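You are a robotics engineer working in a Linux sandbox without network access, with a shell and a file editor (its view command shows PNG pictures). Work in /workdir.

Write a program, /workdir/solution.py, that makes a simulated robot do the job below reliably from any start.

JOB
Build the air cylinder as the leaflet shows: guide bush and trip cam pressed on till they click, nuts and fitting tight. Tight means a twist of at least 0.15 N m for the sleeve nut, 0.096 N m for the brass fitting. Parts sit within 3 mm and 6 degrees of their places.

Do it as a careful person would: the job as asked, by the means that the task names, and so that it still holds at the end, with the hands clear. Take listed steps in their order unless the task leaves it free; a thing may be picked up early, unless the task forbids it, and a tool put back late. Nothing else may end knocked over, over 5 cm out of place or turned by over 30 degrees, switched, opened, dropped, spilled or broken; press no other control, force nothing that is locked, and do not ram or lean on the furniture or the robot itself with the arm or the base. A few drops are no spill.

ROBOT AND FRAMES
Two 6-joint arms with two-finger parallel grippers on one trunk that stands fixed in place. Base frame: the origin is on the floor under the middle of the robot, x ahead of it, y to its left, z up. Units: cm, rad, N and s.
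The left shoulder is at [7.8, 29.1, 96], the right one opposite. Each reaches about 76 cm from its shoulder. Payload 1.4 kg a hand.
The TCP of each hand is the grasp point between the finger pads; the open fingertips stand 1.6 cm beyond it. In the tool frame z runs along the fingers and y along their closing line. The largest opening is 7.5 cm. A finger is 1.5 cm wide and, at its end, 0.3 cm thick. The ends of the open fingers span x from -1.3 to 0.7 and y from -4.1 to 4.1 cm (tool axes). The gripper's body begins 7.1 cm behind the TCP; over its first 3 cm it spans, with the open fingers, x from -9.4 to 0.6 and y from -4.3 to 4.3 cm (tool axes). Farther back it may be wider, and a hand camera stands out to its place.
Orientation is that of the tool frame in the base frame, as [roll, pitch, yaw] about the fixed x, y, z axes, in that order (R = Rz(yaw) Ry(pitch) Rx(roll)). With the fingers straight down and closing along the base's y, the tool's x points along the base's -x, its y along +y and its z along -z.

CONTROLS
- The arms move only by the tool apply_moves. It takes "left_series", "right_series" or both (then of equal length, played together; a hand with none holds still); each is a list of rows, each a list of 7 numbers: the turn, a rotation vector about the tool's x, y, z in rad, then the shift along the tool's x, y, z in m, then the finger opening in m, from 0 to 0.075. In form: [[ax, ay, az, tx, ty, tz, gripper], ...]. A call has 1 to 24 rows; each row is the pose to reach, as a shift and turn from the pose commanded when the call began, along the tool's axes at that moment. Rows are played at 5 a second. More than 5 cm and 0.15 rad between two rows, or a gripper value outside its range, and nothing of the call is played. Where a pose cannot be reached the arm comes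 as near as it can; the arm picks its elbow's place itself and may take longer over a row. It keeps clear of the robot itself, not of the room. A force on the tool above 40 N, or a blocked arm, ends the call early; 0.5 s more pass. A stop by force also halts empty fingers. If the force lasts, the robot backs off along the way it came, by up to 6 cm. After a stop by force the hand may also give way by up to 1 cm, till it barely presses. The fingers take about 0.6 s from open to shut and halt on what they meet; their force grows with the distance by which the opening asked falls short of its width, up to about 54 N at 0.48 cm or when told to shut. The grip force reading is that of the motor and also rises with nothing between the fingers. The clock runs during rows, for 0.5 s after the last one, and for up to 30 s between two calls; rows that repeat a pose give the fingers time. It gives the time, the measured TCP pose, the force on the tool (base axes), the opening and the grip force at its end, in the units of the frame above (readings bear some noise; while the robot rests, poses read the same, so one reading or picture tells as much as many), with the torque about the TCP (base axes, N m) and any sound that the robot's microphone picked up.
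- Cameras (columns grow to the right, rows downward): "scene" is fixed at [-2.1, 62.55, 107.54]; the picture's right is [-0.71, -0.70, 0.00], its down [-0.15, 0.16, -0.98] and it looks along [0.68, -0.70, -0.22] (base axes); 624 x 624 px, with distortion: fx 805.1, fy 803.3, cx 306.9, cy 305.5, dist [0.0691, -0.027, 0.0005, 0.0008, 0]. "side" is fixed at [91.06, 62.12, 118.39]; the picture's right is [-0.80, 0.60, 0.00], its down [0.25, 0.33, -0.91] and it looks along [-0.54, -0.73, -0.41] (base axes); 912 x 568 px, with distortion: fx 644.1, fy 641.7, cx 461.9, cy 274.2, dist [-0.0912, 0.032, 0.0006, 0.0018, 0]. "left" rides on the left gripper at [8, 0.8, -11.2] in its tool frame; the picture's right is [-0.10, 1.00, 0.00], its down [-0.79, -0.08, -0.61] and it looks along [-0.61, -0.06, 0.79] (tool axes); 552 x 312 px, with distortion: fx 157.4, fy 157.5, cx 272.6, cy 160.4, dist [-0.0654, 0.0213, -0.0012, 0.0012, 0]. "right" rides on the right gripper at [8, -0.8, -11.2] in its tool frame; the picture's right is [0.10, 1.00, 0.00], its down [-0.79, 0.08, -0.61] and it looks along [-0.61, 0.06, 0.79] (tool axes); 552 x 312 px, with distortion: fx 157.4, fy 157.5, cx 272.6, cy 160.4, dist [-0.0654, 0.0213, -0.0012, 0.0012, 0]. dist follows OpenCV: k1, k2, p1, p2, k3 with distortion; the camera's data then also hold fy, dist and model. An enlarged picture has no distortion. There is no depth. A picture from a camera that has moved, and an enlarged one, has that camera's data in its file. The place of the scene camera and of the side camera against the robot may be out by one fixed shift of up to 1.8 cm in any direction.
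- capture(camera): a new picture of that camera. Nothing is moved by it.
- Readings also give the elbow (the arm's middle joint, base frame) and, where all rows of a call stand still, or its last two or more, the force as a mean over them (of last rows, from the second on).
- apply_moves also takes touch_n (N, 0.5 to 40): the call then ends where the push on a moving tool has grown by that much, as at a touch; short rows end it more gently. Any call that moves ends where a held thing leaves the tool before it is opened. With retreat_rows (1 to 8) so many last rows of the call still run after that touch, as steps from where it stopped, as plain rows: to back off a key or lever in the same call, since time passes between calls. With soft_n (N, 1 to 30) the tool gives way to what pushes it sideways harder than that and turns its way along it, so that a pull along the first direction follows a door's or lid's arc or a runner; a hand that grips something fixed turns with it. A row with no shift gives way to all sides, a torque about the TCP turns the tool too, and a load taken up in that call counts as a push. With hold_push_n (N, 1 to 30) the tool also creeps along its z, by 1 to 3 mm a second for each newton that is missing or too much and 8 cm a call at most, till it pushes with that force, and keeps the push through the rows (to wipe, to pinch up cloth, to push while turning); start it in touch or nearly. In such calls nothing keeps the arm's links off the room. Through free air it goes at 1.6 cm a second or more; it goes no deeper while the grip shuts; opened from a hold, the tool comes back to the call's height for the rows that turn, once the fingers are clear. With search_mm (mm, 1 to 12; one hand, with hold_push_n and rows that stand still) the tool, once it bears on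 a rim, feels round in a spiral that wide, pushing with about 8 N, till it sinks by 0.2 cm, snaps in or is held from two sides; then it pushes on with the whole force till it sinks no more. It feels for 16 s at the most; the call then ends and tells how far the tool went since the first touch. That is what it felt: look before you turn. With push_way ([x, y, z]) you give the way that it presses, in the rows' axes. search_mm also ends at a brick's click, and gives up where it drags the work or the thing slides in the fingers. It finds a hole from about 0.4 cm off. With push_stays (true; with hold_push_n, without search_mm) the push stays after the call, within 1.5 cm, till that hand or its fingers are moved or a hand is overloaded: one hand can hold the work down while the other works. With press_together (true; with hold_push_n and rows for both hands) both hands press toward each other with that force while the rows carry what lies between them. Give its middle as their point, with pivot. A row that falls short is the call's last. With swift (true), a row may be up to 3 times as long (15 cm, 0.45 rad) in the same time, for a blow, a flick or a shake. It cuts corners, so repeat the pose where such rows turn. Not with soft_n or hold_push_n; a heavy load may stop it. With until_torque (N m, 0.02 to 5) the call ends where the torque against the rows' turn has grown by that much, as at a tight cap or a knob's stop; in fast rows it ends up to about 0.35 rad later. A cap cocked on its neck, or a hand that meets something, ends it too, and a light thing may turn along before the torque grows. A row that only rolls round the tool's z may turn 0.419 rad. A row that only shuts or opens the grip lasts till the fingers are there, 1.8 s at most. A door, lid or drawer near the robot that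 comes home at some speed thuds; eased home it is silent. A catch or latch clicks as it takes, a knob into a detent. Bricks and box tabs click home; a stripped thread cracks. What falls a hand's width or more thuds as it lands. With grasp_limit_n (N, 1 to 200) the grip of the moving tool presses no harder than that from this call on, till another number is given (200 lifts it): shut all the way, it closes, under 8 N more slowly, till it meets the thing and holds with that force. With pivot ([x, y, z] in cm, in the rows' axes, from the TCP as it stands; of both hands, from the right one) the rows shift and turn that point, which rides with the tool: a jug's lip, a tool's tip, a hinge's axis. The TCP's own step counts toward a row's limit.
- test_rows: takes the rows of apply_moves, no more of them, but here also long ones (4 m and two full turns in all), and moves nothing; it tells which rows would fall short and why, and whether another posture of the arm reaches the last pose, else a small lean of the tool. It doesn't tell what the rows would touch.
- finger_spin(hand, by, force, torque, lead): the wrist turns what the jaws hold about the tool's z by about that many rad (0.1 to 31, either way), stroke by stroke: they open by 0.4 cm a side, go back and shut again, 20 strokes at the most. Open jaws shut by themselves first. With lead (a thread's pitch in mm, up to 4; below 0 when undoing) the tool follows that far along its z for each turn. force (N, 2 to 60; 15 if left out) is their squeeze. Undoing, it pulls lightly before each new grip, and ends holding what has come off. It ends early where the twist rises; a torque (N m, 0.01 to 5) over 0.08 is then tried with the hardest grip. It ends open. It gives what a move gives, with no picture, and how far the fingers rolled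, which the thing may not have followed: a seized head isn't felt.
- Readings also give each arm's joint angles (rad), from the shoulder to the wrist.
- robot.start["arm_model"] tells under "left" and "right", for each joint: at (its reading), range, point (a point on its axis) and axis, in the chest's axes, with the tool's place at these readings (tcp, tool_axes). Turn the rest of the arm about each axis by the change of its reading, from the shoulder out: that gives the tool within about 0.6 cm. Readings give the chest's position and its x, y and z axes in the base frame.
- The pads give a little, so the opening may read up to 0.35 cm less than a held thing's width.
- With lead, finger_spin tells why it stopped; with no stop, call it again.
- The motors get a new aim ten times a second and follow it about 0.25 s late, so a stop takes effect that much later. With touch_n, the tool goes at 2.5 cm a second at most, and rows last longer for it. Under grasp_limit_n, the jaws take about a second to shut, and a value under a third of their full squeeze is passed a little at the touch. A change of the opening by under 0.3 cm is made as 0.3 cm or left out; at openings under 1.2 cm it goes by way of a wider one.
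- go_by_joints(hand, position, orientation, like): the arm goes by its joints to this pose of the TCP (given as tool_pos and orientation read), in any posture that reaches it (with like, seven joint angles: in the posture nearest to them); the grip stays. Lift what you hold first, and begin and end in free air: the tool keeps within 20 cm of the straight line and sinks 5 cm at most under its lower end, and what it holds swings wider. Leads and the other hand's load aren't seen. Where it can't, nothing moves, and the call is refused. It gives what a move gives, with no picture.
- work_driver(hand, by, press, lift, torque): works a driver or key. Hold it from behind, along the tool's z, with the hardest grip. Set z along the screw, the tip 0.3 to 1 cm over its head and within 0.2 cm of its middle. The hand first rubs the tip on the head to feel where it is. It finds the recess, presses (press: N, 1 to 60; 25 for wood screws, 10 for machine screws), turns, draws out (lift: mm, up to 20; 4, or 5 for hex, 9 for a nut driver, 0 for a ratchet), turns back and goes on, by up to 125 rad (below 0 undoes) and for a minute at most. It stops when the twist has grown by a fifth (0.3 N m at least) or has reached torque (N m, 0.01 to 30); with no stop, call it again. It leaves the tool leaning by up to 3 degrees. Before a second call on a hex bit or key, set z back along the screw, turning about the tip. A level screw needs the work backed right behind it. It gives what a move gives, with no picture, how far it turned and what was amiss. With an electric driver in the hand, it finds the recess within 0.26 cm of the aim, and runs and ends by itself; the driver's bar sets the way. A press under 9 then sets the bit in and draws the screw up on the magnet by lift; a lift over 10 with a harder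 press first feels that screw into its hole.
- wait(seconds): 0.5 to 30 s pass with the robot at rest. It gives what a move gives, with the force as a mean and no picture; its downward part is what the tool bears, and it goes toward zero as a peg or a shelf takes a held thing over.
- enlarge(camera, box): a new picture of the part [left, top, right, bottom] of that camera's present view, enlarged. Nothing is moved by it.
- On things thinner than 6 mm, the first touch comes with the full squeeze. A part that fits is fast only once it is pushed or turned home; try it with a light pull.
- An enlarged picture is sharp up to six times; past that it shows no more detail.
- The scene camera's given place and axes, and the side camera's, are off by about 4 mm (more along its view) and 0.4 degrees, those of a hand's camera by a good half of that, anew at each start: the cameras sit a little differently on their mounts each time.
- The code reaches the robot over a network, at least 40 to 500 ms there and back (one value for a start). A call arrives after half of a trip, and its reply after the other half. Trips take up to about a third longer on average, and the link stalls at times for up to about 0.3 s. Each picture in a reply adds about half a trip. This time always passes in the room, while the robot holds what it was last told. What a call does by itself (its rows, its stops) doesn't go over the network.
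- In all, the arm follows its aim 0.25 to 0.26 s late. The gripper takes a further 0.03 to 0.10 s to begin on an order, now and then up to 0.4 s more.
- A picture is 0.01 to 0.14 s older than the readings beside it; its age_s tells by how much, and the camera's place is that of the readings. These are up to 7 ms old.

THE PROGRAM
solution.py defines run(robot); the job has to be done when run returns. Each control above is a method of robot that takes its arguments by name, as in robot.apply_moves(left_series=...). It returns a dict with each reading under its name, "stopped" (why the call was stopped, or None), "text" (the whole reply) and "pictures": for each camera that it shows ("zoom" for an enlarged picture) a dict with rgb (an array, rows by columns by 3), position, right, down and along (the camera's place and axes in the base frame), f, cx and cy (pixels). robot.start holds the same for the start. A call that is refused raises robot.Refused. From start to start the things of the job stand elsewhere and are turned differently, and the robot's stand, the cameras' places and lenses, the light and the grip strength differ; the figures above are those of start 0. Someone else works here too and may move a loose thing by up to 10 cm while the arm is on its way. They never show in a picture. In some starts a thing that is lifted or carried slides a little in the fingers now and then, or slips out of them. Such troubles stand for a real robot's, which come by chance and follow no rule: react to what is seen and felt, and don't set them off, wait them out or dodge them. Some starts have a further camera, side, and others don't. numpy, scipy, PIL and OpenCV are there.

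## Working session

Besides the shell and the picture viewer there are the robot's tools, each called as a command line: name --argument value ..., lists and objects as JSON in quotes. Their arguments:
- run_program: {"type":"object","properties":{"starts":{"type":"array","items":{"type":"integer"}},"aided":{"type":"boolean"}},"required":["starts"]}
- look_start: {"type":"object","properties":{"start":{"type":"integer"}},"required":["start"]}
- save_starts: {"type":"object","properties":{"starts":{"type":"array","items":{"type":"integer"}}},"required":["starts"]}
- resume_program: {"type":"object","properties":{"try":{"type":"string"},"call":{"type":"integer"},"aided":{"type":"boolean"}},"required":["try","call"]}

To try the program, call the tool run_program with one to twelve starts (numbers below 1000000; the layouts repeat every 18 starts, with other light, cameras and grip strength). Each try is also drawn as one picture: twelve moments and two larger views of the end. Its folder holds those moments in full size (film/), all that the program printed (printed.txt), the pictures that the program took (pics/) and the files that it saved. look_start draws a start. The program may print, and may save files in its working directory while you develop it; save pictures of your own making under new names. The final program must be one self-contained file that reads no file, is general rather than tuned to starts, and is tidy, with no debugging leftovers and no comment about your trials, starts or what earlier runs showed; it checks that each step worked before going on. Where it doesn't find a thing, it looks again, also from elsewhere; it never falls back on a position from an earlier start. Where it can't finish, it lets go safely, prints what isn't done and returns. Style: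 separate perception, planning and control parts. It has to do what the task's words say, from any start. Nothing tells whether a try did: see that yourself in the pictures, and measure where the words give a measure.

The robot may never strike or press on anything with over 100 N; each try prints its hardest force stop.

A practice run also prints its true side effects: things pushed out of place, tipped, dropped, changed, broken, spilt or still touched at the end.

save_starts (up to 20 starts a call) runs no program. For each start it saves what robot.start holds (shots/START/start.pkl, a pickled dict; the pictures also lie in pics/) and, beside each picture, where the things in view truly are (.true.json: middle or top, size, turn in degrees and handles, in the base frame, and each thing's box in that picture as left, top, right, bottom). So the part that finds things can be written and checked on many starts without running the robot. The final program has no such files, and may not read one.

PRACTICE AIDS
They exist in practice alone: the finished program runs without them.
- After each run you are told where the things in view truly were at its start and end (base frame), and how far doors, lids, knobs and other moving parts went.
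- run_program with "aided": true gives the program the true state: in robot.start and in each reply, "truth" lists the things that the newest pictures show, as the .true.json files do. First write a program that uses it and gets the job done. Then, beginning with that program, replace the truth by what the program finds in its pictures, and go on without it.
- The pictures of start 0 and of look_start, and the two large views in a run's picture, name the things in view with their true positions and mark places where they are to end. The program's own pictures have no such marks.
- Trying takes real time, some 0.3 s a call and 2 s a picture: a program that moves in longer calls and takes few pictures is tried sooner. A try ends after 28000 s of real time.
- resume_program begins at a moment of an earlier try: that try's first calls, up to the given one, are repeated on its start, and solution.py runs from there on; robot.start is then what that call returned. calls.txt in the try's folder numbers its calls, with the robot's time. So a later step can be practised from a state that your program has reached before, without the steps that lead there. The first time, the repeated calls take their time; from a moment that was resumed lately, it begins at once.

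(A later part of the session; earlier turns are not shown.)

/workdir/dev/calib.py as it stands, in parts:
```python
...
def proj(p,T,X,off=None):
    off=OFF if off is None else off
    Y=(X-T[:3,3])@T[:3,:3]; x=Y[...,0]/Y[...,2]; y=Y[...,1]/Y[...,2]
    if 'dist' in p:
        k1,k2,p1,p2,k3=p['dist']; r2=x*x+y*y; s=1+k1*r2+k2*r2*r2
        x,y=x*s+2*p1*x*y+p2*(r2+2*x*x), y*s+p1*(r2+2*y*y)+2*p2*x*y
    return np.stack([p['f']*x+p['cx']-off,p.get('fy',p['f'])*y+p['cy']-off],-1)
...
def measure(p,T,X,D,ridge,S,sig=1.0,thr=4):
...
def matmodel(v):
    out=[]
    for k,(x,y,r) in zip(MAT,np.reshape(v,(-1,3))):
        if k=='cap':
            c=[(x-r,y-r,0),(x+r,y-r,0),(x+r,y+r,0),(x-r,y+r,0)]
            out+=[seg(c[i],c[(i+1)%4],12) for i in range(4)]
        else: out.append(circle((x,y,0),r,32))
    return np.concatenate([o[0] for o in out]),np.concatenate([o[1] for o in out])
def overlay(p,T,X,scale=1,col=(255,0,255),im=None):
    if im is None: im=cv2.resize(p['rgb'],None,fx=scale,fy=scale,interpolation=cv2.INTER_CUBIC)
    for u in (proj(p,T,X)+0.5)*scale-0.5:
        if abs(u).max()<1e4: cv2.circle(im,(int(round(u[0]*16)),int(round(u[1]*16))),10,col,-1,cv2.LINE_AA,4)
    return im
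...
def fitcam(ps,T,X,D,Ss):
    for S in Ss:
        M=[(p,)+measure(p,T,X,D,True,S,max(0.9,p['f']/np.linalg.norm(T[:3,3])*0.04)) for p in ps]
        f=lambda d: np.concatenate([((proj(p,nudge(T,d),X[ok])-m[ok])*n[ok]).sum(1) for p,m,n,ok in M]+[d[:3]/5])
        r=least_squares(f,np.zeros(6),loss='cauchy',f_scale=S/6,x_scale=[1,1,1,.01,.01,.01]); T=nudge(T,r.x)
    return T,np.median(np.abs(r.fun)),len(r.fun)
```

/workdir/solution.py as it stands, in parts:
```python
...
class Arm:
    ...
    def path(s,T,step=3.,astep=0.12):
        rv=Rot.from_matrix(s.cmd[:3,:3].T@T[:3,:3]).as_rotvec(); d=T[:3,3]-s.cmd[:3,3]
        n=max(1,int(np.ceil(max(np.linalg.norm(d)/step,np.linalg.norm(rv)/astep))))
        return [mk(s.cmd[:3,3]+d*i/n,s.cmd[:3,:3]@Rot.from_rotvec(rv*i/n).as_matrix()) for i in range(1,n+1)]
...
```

View /tmp/a.png

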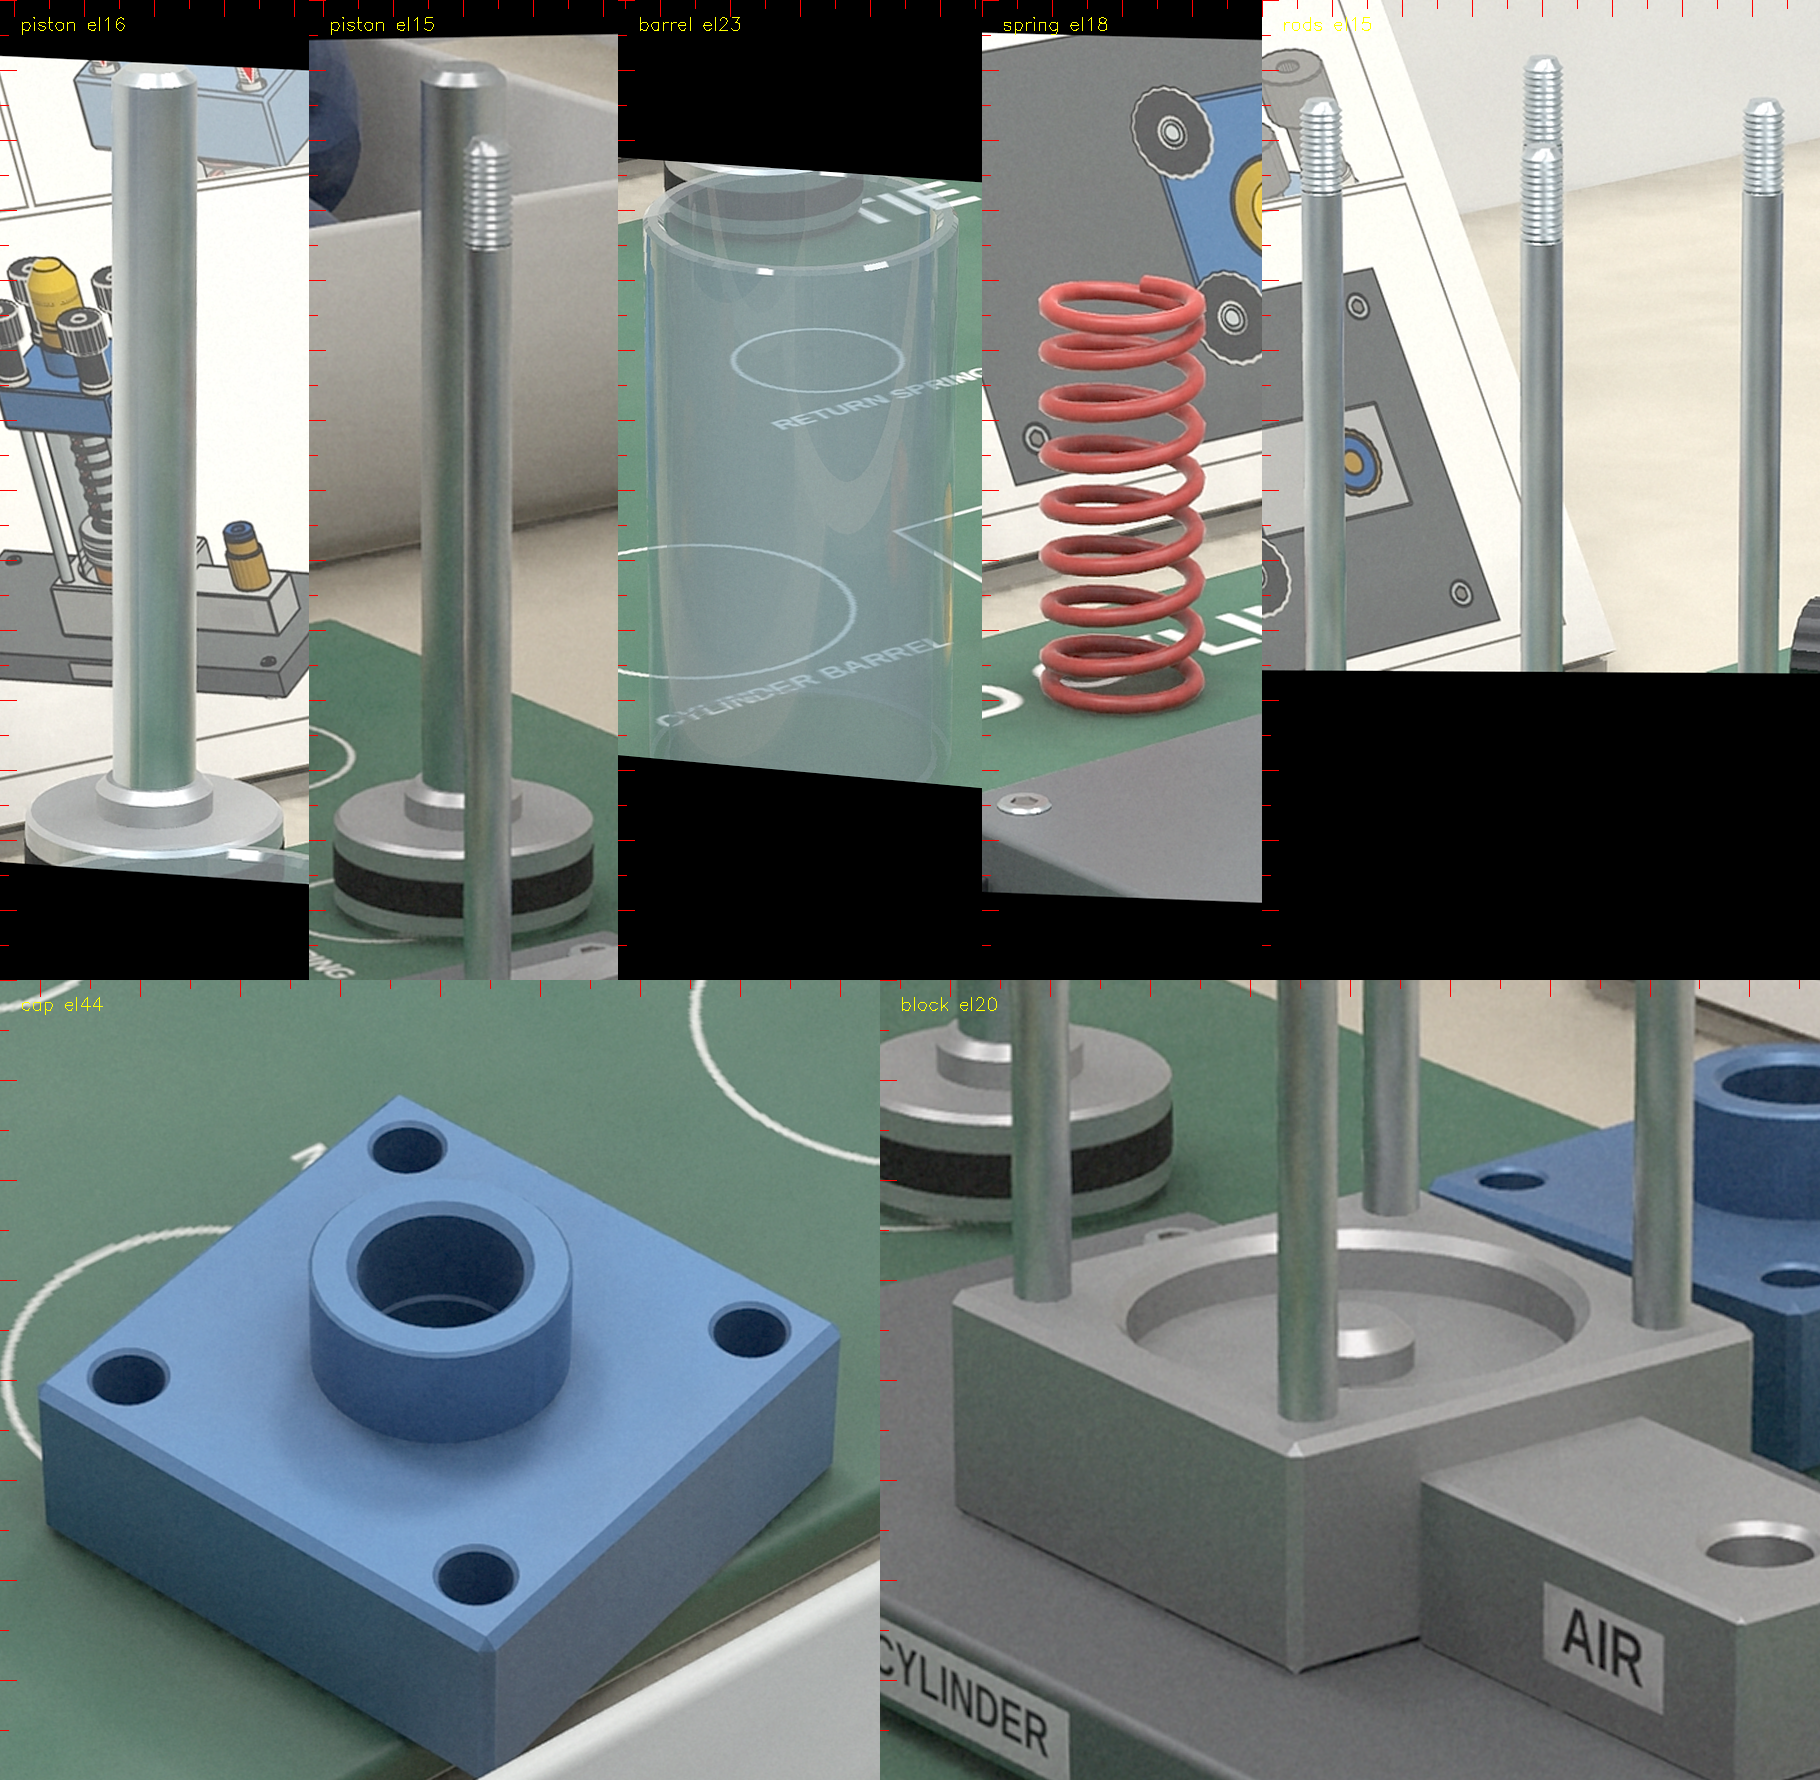

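```bash
mkdir -p /workdir/src && cd /workdir
cat > src/00_head.py <<'EOF'
"""Builds the tie-rod air cylinder of the leaflet.

Lengths are in cm and angles in rad. Unless a name says otherwise, poses are 4 x 4 matrices in
the kit frame: its origin is on the mat under the cylinder's axis, z points up, and the air
port lies toward -y.
"""
import itertools

import cv2
import numpy as np
from scipy.ndimage import gaussian_filter1d
from scipy.spatial import ConvexHull
from scipy.spatial.transform import Rotation

EOF
cat > src/10_geometry.py <<'EOF'

# =============================================================================================
# Geometry
# =============================================================================================

X_AXIS, Y_AXIS, Z_AXIS = np.eye(3)


def norm(v):
    return float(np.sqrt(np.dot(v, v)))


def unit(v):
    v = np.asarray(v, float)
    return v / (np.linalg.norm(v, axis=-1, keepdims=True) + 1e-12)


def cross_matrix(v):
    return np.array([[0, -v[2], v[1]], [v[2], 0, -v[0]], [-v[1], v[0], 0]])


def cross(a, b):
    return cross_matrix(a) @ b


def rotation(vector):
    """Rotation matrix of a rotation vector."""
    return cv2.Rodrigues(np.asarray(vector, float))[0]


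def rotation_vector(matrix):
    return Rotation.from_matrix(matrix).as_rotvec()


def angle_between(a, b):
    return float(np.arctan2(norm(cross(a, b)), np.dot(a, b)))


def swing(a, b):
    """The least rotation that takes direction a to direction b."""
    axis = cross(a, b)
    if norm(axis) < 1e-9:
        axis = cross(a, X_AXIS if abs(a[0]) < 0.9 else Y_AXIS)
    return rotation(unit(axis) * angle_between(a, b))


def heading(azimuth):
    return np.array([np.cos(azimuth), np.sin(azimuth), 0.0])


def frame(position=(0, 0, 0), axes=None):
    pose = np.eye(4)
    pose[:3, 3] = position
    if axes is not None:
        pose[:3, :3] = axes
    return pose


def inverse(pose):
    return frame(-pose[:3, :3].T @ pose[:3, 3], pose[:3, :3].T)


def transform(pose, points):
    return np.asarray(points, float) @ pose[:3, :3].T + pose[:3, 3]


def shifted(pose, shift):
    return frame(pose[:3, 3] + shift, pose[:3, :3])


def turned(pose, matrix, about):
    return frame(about + matrix @ (pose[:3, 3] - about), matrix @ pose[:3, :3])


def moved(pose, motion):
    """A pose after a shift (motion[:3]) and a turn about its own origin (motion[3:])."""
    return frame(pose[:3, 3] + motion[:3], rotation(motion[3:]) @ pose[:3, :3])


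def difference(pose, origin):
    """The motion that takes origin to pose."""
    return np.r_[pose[:3, 3] - origin[:3, 3], rotation_vector(pose[:3, :3] @ origin[:3, :3].T)]


def line_of_poses(start, goal, step, turn_step):
    """Poses from start (left out) to goal, at most step and turn_step apart."""
    motion = difference(goal, start)
    count = max(1, int(np.ceil(max(norm(motion[:3]) / step, norm(motion[3:]) / turn_step))))
    return [moved(start, motion * i / count) for i in range(1, count + 1)]


def circle_points(radius, count):
    angles = (np.arange(count) + 0.5) * 2 * np.pi / count
    return radius * np.stack([np.cos(angles), np.sin(angles), np.zeros(count)], 1)


class Hull:
    """A convex solid."""

    def __init__(self, corners):
        hull = ConvexHull(corners)
        self.corners = hull.points[hull.vertices]
        self.triangles = hull.points[hull.simplices]
        planes = hull.equations[np.unique(hull.equations.round(4) + 0.0, axis=0, return_index=True)[1]]
        self.normals, self.offsets = planes[:, :3], planes[:, 3]
        self.centre = (self.corners.min(0) + self.corners.max(0)) / 2
        self.radius = float(np.linalg.norm(self.corners - self.centre, axis=1).max())

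    def distance(self, points):
        """Signed distance of points: exact over the faces, a little short round the edges."""
        return (points @ self.normals.T + self.offsets).max(-1)

    def hides(self, points, eye, slack):
        """Which points the solid, shrunk by slack, hides from the eye."""
        at_points = points @ self.normals.T + self.offsets + slack
        at_eye = self.normals @ eye + self.offsets + slack
        share = at_points / np.where(np.abs(at_points - at_eye) < 1e-9, 1e-9, at_points - at_eye)
        enter = np.where(at_points > 0, share, 0).max(1)
        leave = np.where(at_eye > 0, share, 1).min(1)
        return (enter < leave) & ~((at_points > 0) & (at_eye > 0)).any(1)


class Shape:
    """A rigid body made of convex solids, with the edges that a camera sees on it."""

    def __init__(self):
        self.hulls, self.rims, self.walls, self.lines = [], [], [], []

    def add_hull(self, corners):
        self.hulls.append(Hull(np.array(corners, float)))
        return self

    def add_box(self, xs, ys, zs, edges=True, bevel=0.0):
        """A box; bevel cuts its top edges."""
        def square(z, inset):
            (x0, x1), (y0, y1) = (xs[0] + inset, xs[1] - inset), (ys[0] + inset, ys[1] - inset)
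            return [(x0, y0, z), (x1, y0, z), (x1, y1, z), (x0, y1, z)]
        levels = [square(zs[0], 0), square(zs[1] - bevel, 0)] + ([square(zs[1], bevel)] if bevel else [])
        self.add_hull(sum(levels, []))
        if edges:
            self.lines += [(level[i], level[i - 1]) for level in levels for i in range(4)]
            self.lines += list(zip(levels[0], levels[1]))
        return self

    def add_round(self, profile, at=(0, 0), edges=True, sides=16):
        """A convex solid of revolution about z, from (radius, height) pairs going upward."""
        self.add_hull(np.vstack([circle_points(r, sides) + [*at, z] for r, z in profile]))
        if edges:
            self.add_rims(profile, at)
            self.walls += [(*at, *low, *high) for low, high in zip(profile, profile[1:])
                           if high[1] - low[1] > 0.25]
        return self

    def add_rims(self, rims, at=(0, 0)):
        self.rims += [(*at, r, z) for r, z in rims]
        return self

    def edge_points(self, eye, spacing):
        """Points and tangents along the edges and along the outline seen from the eye."""
        points, tangents = [np.zeros((0, 3))], [np.zeros((0, 3))]
        for x, y, r, z in self.rims:
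            ring = circle_points(1.0, max(12, int(2 * np.pi * r / spacing)))
            points.append(ring * r + [x, y, z])
            tangents.append(ring[:, [1, 0, 2]] * [-1, 1, 0])
        lines = list(self.lines)
        for x, y, r0, z0, r1, z1 in self.walls:
            way = eye - [x, y, z0]
            cosine = (r0 + (r1 - r0) / (z1 - z0) * way[2]) / (np.hypot(way[0], way[1]) + 1e-9)
            if abs(cosine) < 1:
                for side in (-1, 1):
                    out = heading(np.arctan2(way[1], way[0]) + side * np.arccos(cosine))
                    lines.append((out * r0 + [x, y, z0], out * r1 + [x, y, z1]))
        for a, b in lines:
            a, way = np.asarray(a, float), np.subtract(b, a, dtype=float)
            count = max(2, int(norm(way) / spacing))
            points.append(a + way * ((np.arange(count) + 0.5) / count)[:, None])
            tangents.append(np.tile(unit(way), (count, 1)))
        return np.vstack(points), np.vstack(tangents)

    def hides(self, points, eye, slack=0.012):
        hidden = np.zeros(len(points), bool)
        rays = unit(points - eye)
        for hull in self.hulls:
            way = hull.centre - eye
            near = np.flatnonzero(way @ way - (rays @ way) ** 2 < (hull.radius + abs(slack)) ** 2)
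            if len(near):
                hidden[near] |= hull.hides(points[near], eye, slack)
        return hidden
EOF
cat > dev/dimfit.py <<'EOF'
import sys; sys.path.insert(0,'/workdir/dev')
from calib import *
for f in ('00_head','10_geometry'): exec(open(f'/workdir/src/{f}.py').read())
def dimfit(make,P,obs,spacing=0.15,Ss=(6,4,3,2),show=None,free=None,occ=None):
    """obs: list of dict(pose, dof (6-mask), views=[(p,T)])"""
    keys=[k for k in P if free is None or k in free]; P=dict(P)
    for S in Ss:
        sh=make(**P); J=[];r=[]; nd=len(keys)+6*len(obs); shs=[make(**{**P,k:P[k]+1e-4}) for k in keys]
        for oi,o in enumerate(obs):
            for p,T in o['views']:
                eye=transform(inverse(o['pose']),T[:3,3]); X,D=sh.edge_points(eye,spacing); vis=~sh.hides(X,eye)
                Xw=transform(o['pose'],X); m,n,ok=measure(p,T,Xw,D@o['pose'][:3,:3].T,False,S,0.8,3); ok&=vis
                u=proj(p,T,Xw); Jv=np.zeros((len(X),nd))
                for i,s2 in enumerate(shs):
                    X2,_=s2.edge_points(eye,spacing)
                    if len(X2)==len(X): Jv[:,i]=((proj(p,T,transform(o['pose'],X2))-u)*n).sum(1)/1e-4
                for i in range(6):
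                    if o['dof'][i]: Jv[:,len(keys)+6*oi+i]=((proj(p,T,transform(moved(o['pose'],np.eye(6)[i]*1e-4),X))-u)*n).sum(1)/1e-4
                J.append(Jv[ok]); r.append(((m-u)*n).sum(1)[ok])
        J=np.vstack(J); r=np.concatenate(r); d=np.zeros(nd)
        for it in range(10):
            w=1/(1+((r-J@d)/(S/5))**2); H=J.T@(J*w[:,None])+np.eye(nd)*300; d=np.linalg.solve(H,J.T@(w*r))
        for i,k in enumerate(keys): P[k]+=d[i]
        for oi,o in enumerate(obs): o['pose']=moved(o['pose'],d[len(keys)+6*oi:][:6])
    print('res %.2f'%np.median(abs(r-J@d)),{k:round(float(v),3) for k,v in P.items()})
    return P
def draw(sh,pose,p,T,scale=1,spacing=0.15):
    eye=transform(inverse(pose),T[:3,3]); X,D=sh.edge_points(eye,spacing); X=X[~sh.hides(X,eye)]
    return overlay(p,T,transform(pose,X),scale)
cams={c['name']:c for c in pickle.load(open('/workdir/dev/cams3.pkl','rb'))}
def views(key,names=None): return [(p,c['T']) for n,c in cams.items() if names is None or n in names for p,t in zip(c['ps'],c['tags']) if isinstance(t,str) and t in key]
EOF
cat > /tmp/c6.py <<'EOF'
exec(open('/workdir/dev/dimfit.py').read())
def make(px,py,ph,b,bh,rec,fl,rod,rp,rt,ax,ay,ah,port,pr,boss,bz):
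    s=Shape().add_box((-px,px),(-py,py),(0,ph)).add_box((-b,b),(-b,b),(ph,bh),bevel=0.1).add_box((-ax,ax),(-ay,-b),(ph,ah))
    s.add_rims([(rec,bh)]).add_rims([(pr,ah)],(0,-port))
    for x in(-rp,rp):
        for y in (-rp,rp): s.add_round([(rod,bh),(rod,rt-0.15),(rod-0.13,rt)],(x,y))
    return s
P=dict(px=4.75,py=9.25,ph=1.2,b=2.9,bh=3.6,rec=2.35,fl=3.1,rod=0.29,rp=2.2,rt=14.3,ax=1.4,ay=7.9,ah=3.0,port=6.5,pr=0.6,boss=.6,bz=3.6)
obs=[dict(pose=np.eye(4),dof=[0]*6,views=views(('block','rods','port')))]
V=views(('block','rods'),['start0/side','start11side'])
ims=[draw(make(**P),np.eye(4),p,T) for p,T in V]
Image.fromarray(np.vstack([np.hstack(ims[:2]),np.hstack(ims[2:4])])).save('/tmp/a.png')
EOF
python3 /tmp/c6.py
```

```text
(no output)
```

View /tmp/a.png

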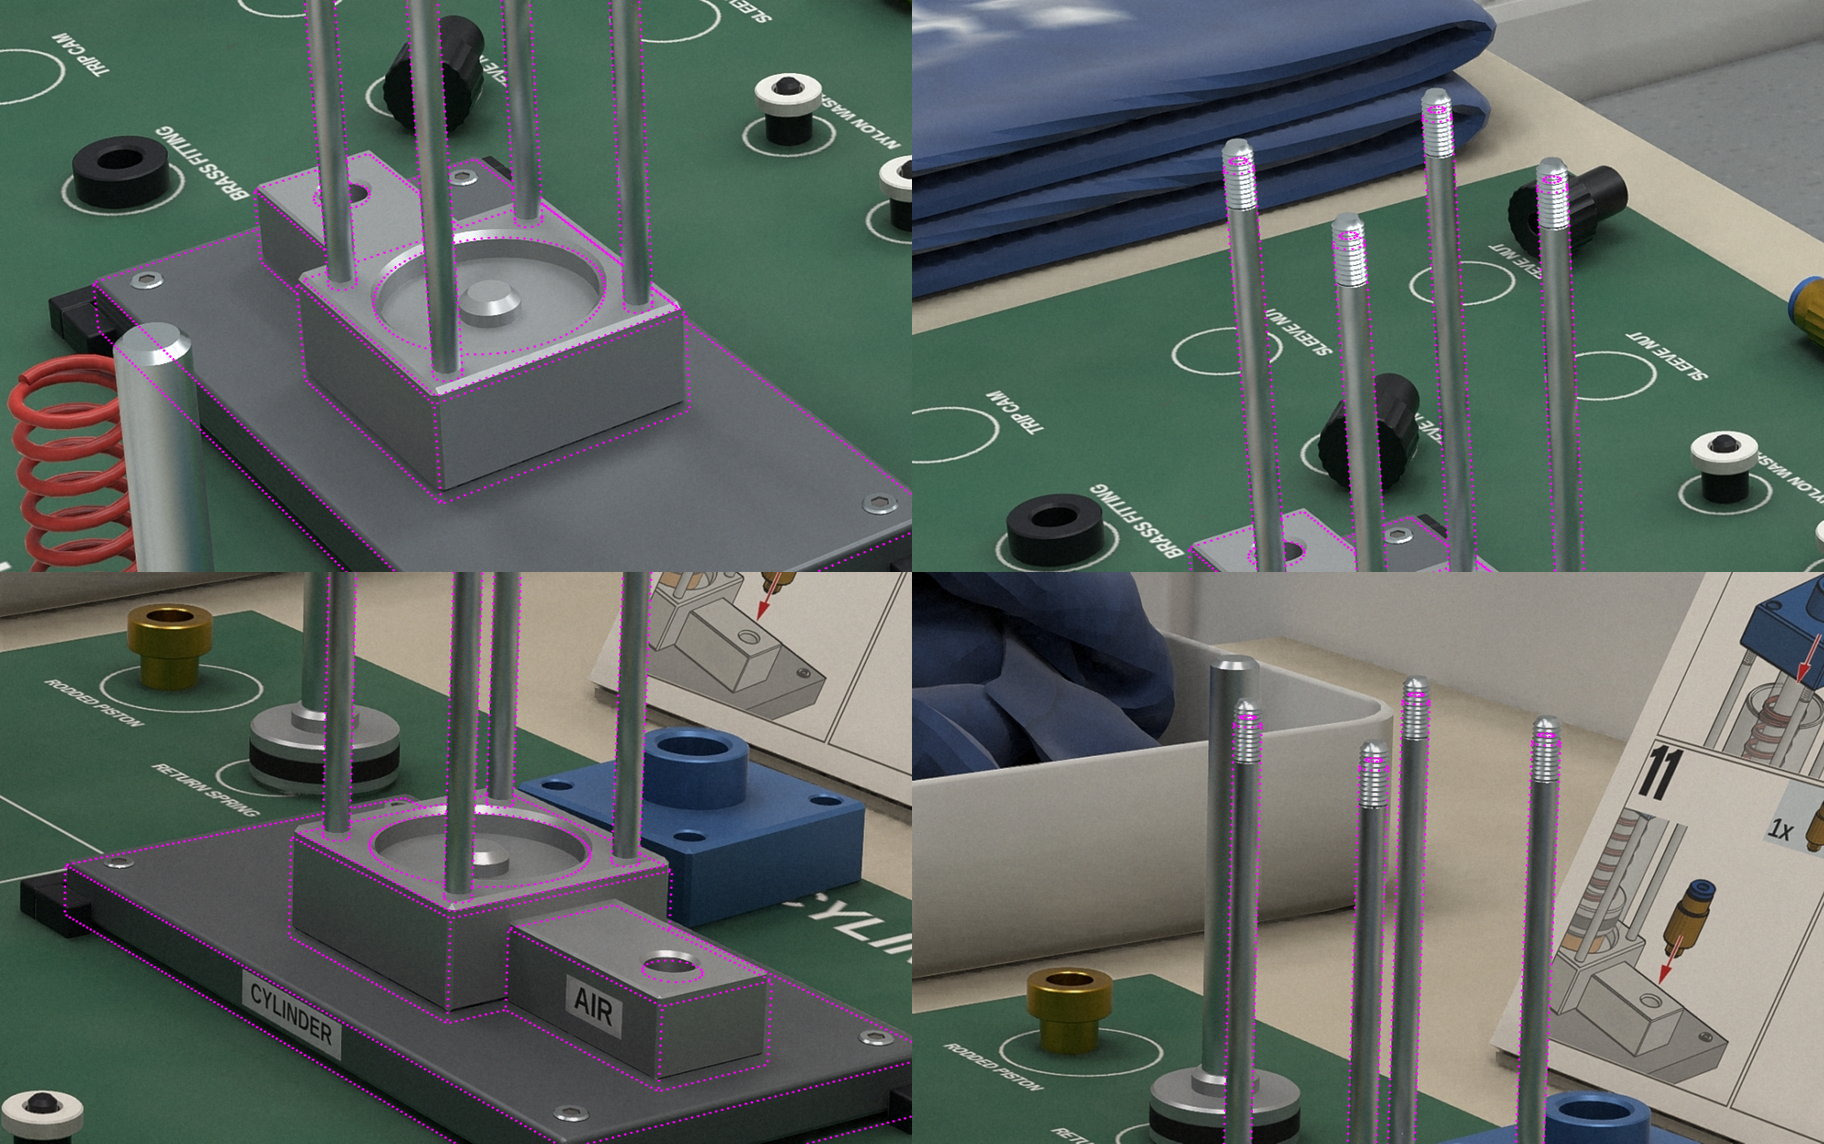

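```bash
cd /workdir && cat > /tmp/c6.py <<'EOF'
exec(open('/workdir/dev/dimfit.py').read())
def make(px,py,ph,b,bh,rec,rod,rp,rt,ax,ay,ah,port,pr,boss,bz,tip,bt,rec2):
    s=Shape().add_box((-px,px),(-py,py),(0,ph)).add_box((-b,b),(-b,b),(ph,bh),bevel=0.1).add_box((-ax,ax),(-ay,-b),(ph,ah))
    s.add_rims([(rec,bh),(bt,bz+.01)]).add_rims([(pr,ah)],(0,-port))
    for x in(-rp,rp):
        for y in (-rp,rp):
            s.add_round([(rod,bh),(rod,rt-1.5)],(x,y)); s.add_rims([(tip,rt)],(x,y))
    return s
P=dict(px=4.75,py=9.25,ph=1.4,b=2.9,bh=3.7,rec=2.35,rod=0.29,rp=2.2,rt=14.75,ax=1.4,ay=7.9,ah=3.1,port=6.5,pr=0.6,boss=.6,bz=3.7,tip=0.15,bt=0.42,rec2=2.25)
obs=[dict(pose=np.eye(4),dof=[1,1,0,0,0,1],views=views(('block','rods','port'),[s+'scene',s+'side'])) for s in ('start0/','start11','start13')]
P=dimfit(make,P,obs,Ss=(8,6,4,3,2,2),spacing=0.1)
for o in obs: print(difference(o['pose'],np.eye(4)))
V=views(('block','rods'),['start0/side','start11side'])
ims=[draw(make(**P),o['pose'],p,T) for (p,T),o in zip(V,[obs[0],obs[0],obs[1],obs[1]])]
Image.fromarray(np.vstack([np.hstack(ims[:2]),np.hstack(ims[2:4])])).save('/tmp/a.png')
c2=[c for c in pickle.load(open('dev/cams2.pkl','rb'))]
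X,D=matmodel(list(MAT.values()))
for c in c2: c['T'],_,_=fitcam(c['ps'][1:],c['T'],X,D,[3,2])
pickle.dump(c2,open('dev/cams2.pkl','wb'))
names=sorted({c['name'][:7] for c in c2})
obs=[dict(pose=np.eye(4),dof=[1,1,0,0,0,1],views=[(c['ps'][k],c['T']) for c in c2 if c['name'][:7]==n for k in (2,4)]) for n in names]
P=dimfit(make,P,obs,Ss=(4,3,2,2),spacing=0.2)
for n,o in zip(names,obs): print(n,difference(o['pose'],np.eye(4)))
EOF
python3 /tmp/c6.py
```

```text
res 0.38 {'px': 4.705, 'py': 9.055, 'ph': 1.4, 'b': 2.9, 'bh': 3.778, 'rec': 2.393, 'rod': 0.291, 'rp': 2.199, 'rt': 14.686, 'ax': 1.4, 'ay': 7.753, 'ah': 3.113, 'port': 6.387, 'pr': 0.498, 'boss': 0.6, 'bz': 3.677, 'tip': 0.201, 'bt': 0.439, 'rec2': 2.25}
[ 0.002 -0.001  0.     0.     0.    -0.   ]
[-0.002 -0.003  0.     0.     0.    -0.   ]
[-0.007 -0.022  0.     0.     0.    -0.001]
res 0.34 {'px': 4.693, 'py': 9.082, 'ph': 1.4, 'b': 2.9, 'bh': 3.778, 'rec': 2.393, 'rod': 0.289, 'rp': 2.199, 'rt': 14.692, 'ax': 1.4, 'ay': 7.769, 'ah': 3.112, 'port': 6.402, 'pr': 0.509, 'boss': 0.6, 'bz': 3.677, 'tip': 0.201, 'bt': 0.439, 'rec2': 2.25}
start10 [-0.002 -0.003  0.     0.     0.     0.   ]
start11 [ 0.004  0.008  0.     0.     0.    -0.   ]
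start13 [-0.005 -0.023  0.     0.     0.    -0.001]
start14 [ 0.003 -0.014  0.     0.     0.    -0.   ]
start16 [-0.003 -0.014  0.     0.     0.     0.   ]
start3/ [ 0.005 -0.003  0.     0.     0.    -0.   ]
start4/ [ 0.004  0.011  0.     0.     0.    -0.001]
start5/ [ 0.003  0.003  0.     0.     0.    -0.001]
start7/ [ 0.005  0.013  0.     0.     0.    -0.001]
start9/ [0.001 0.015 0.    0.    0.    0.   ]
```

View /tmp/a.png

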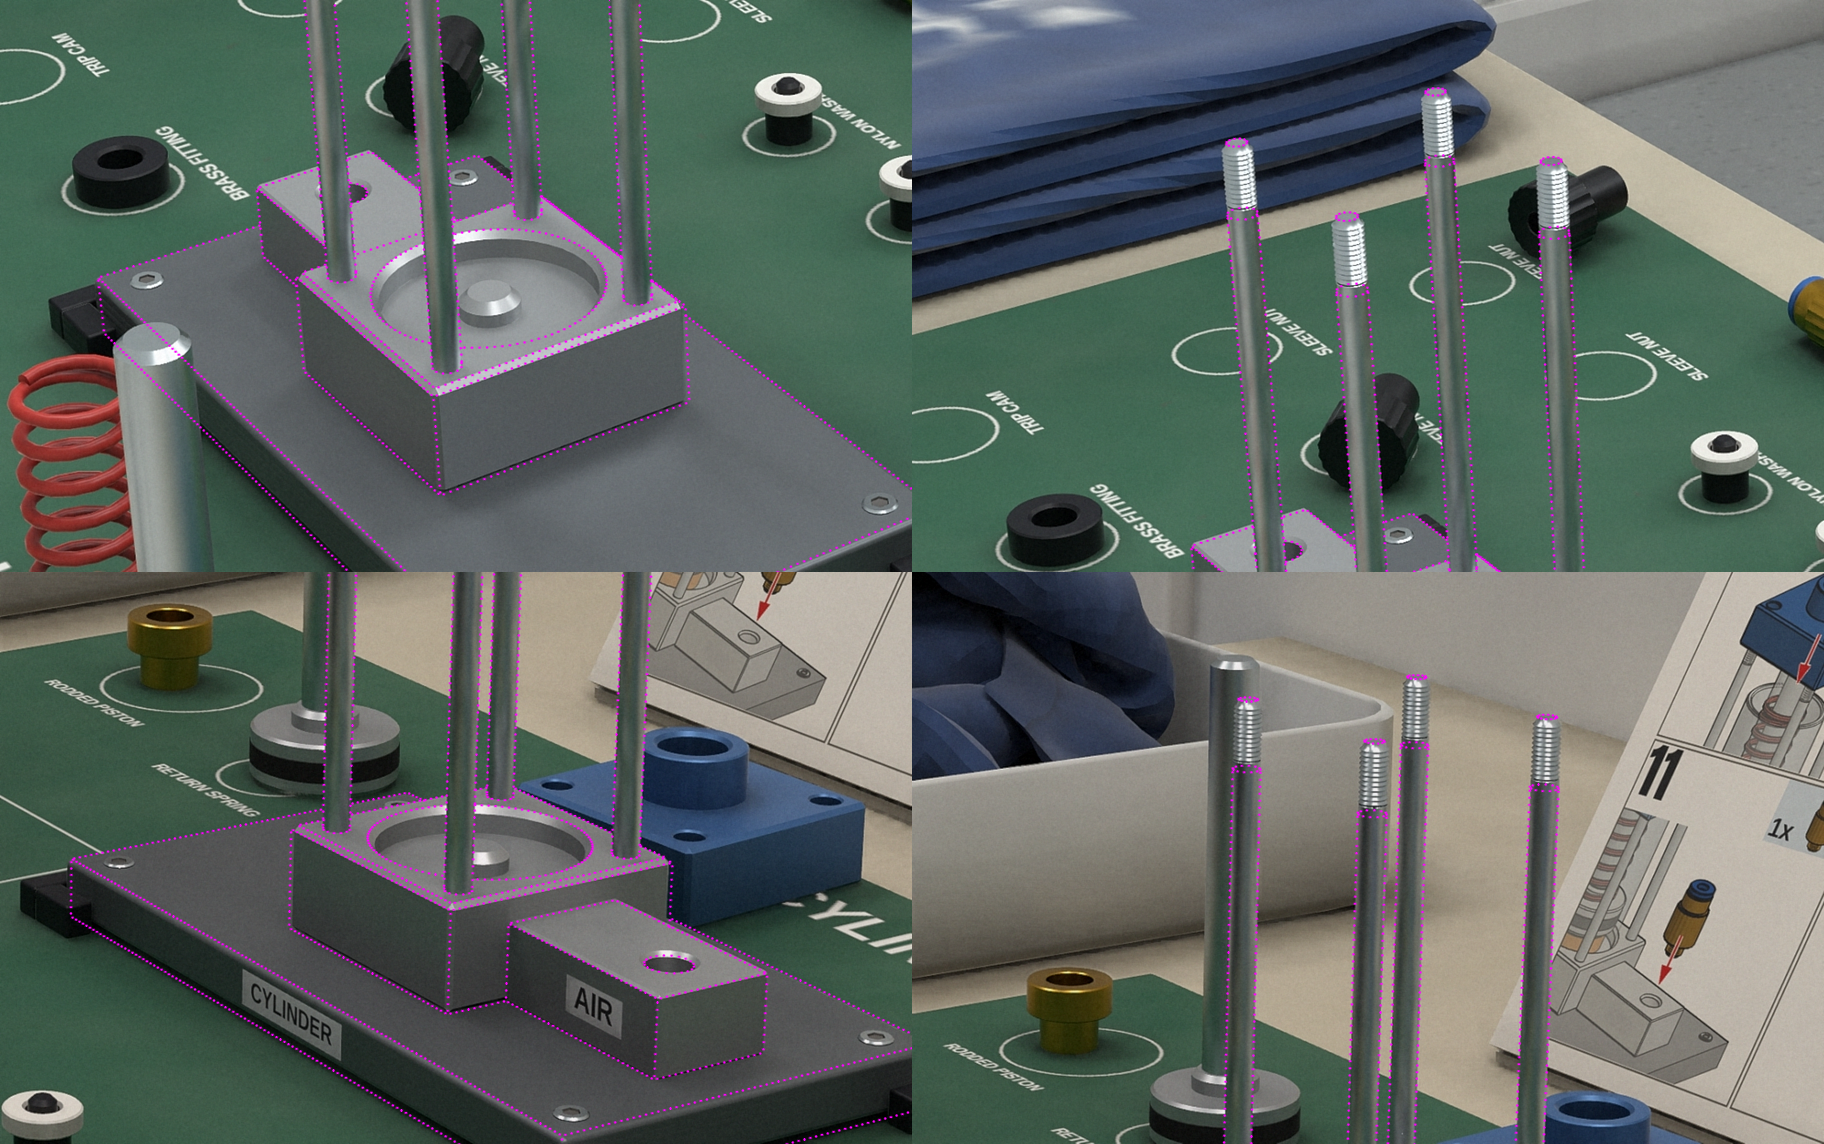

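```bash
cd /workdir && cat > /tmp/c7.py <<'EOF'
exec(open('/workdir/dev/dimfit.py').read())
c2={c['name']:c for c in pickle.load(open('dev/cams2.pkl','rb'))}; c2.update(cams)
ims=[]
def env(p,T):
    s=Shape().add_box((-19,14),(-28,28),(-0.8,0)).add_box((-21.5,45),(-70,70),(-1,-0.8))
    s.add_box((-14,32),(32.5,62),(-0.8,5)).add_box((-19,14),(-58,-31),(-0.8,3))
    s.lines+=[((19,-17,-0.8),(19,17,-0.8)),((19,17,-.8),(30,17,21)),((30,17,21),(30,-17,21)),((30,-17,21),(19,-17,-.8))]
    X,_=s.edge_points(T[:3,3],0.7); X=X[(X-T[:3,3])@T[:3,2]>10]; return overlay(p,T,X,1.2)
for n in ('start4/scene','start14scene','start13scene','start3/side','start13side','start5/side'):
    c=c2[n]; im=env(c['ps'][0],c['T']); ims.append(im)
W=Image.new('RGB',(2250,1450))
for i in range(3): W.paste(Image.fromarray(ims[i]),(i*750,0))
for i in range(2): W.paste(Image.fromarray(ims[3+i]),(i*1100,755))
W.save('/tmp/a.png')
EOF
python3 /tmp/c7.py
```

```text
(no output)
```

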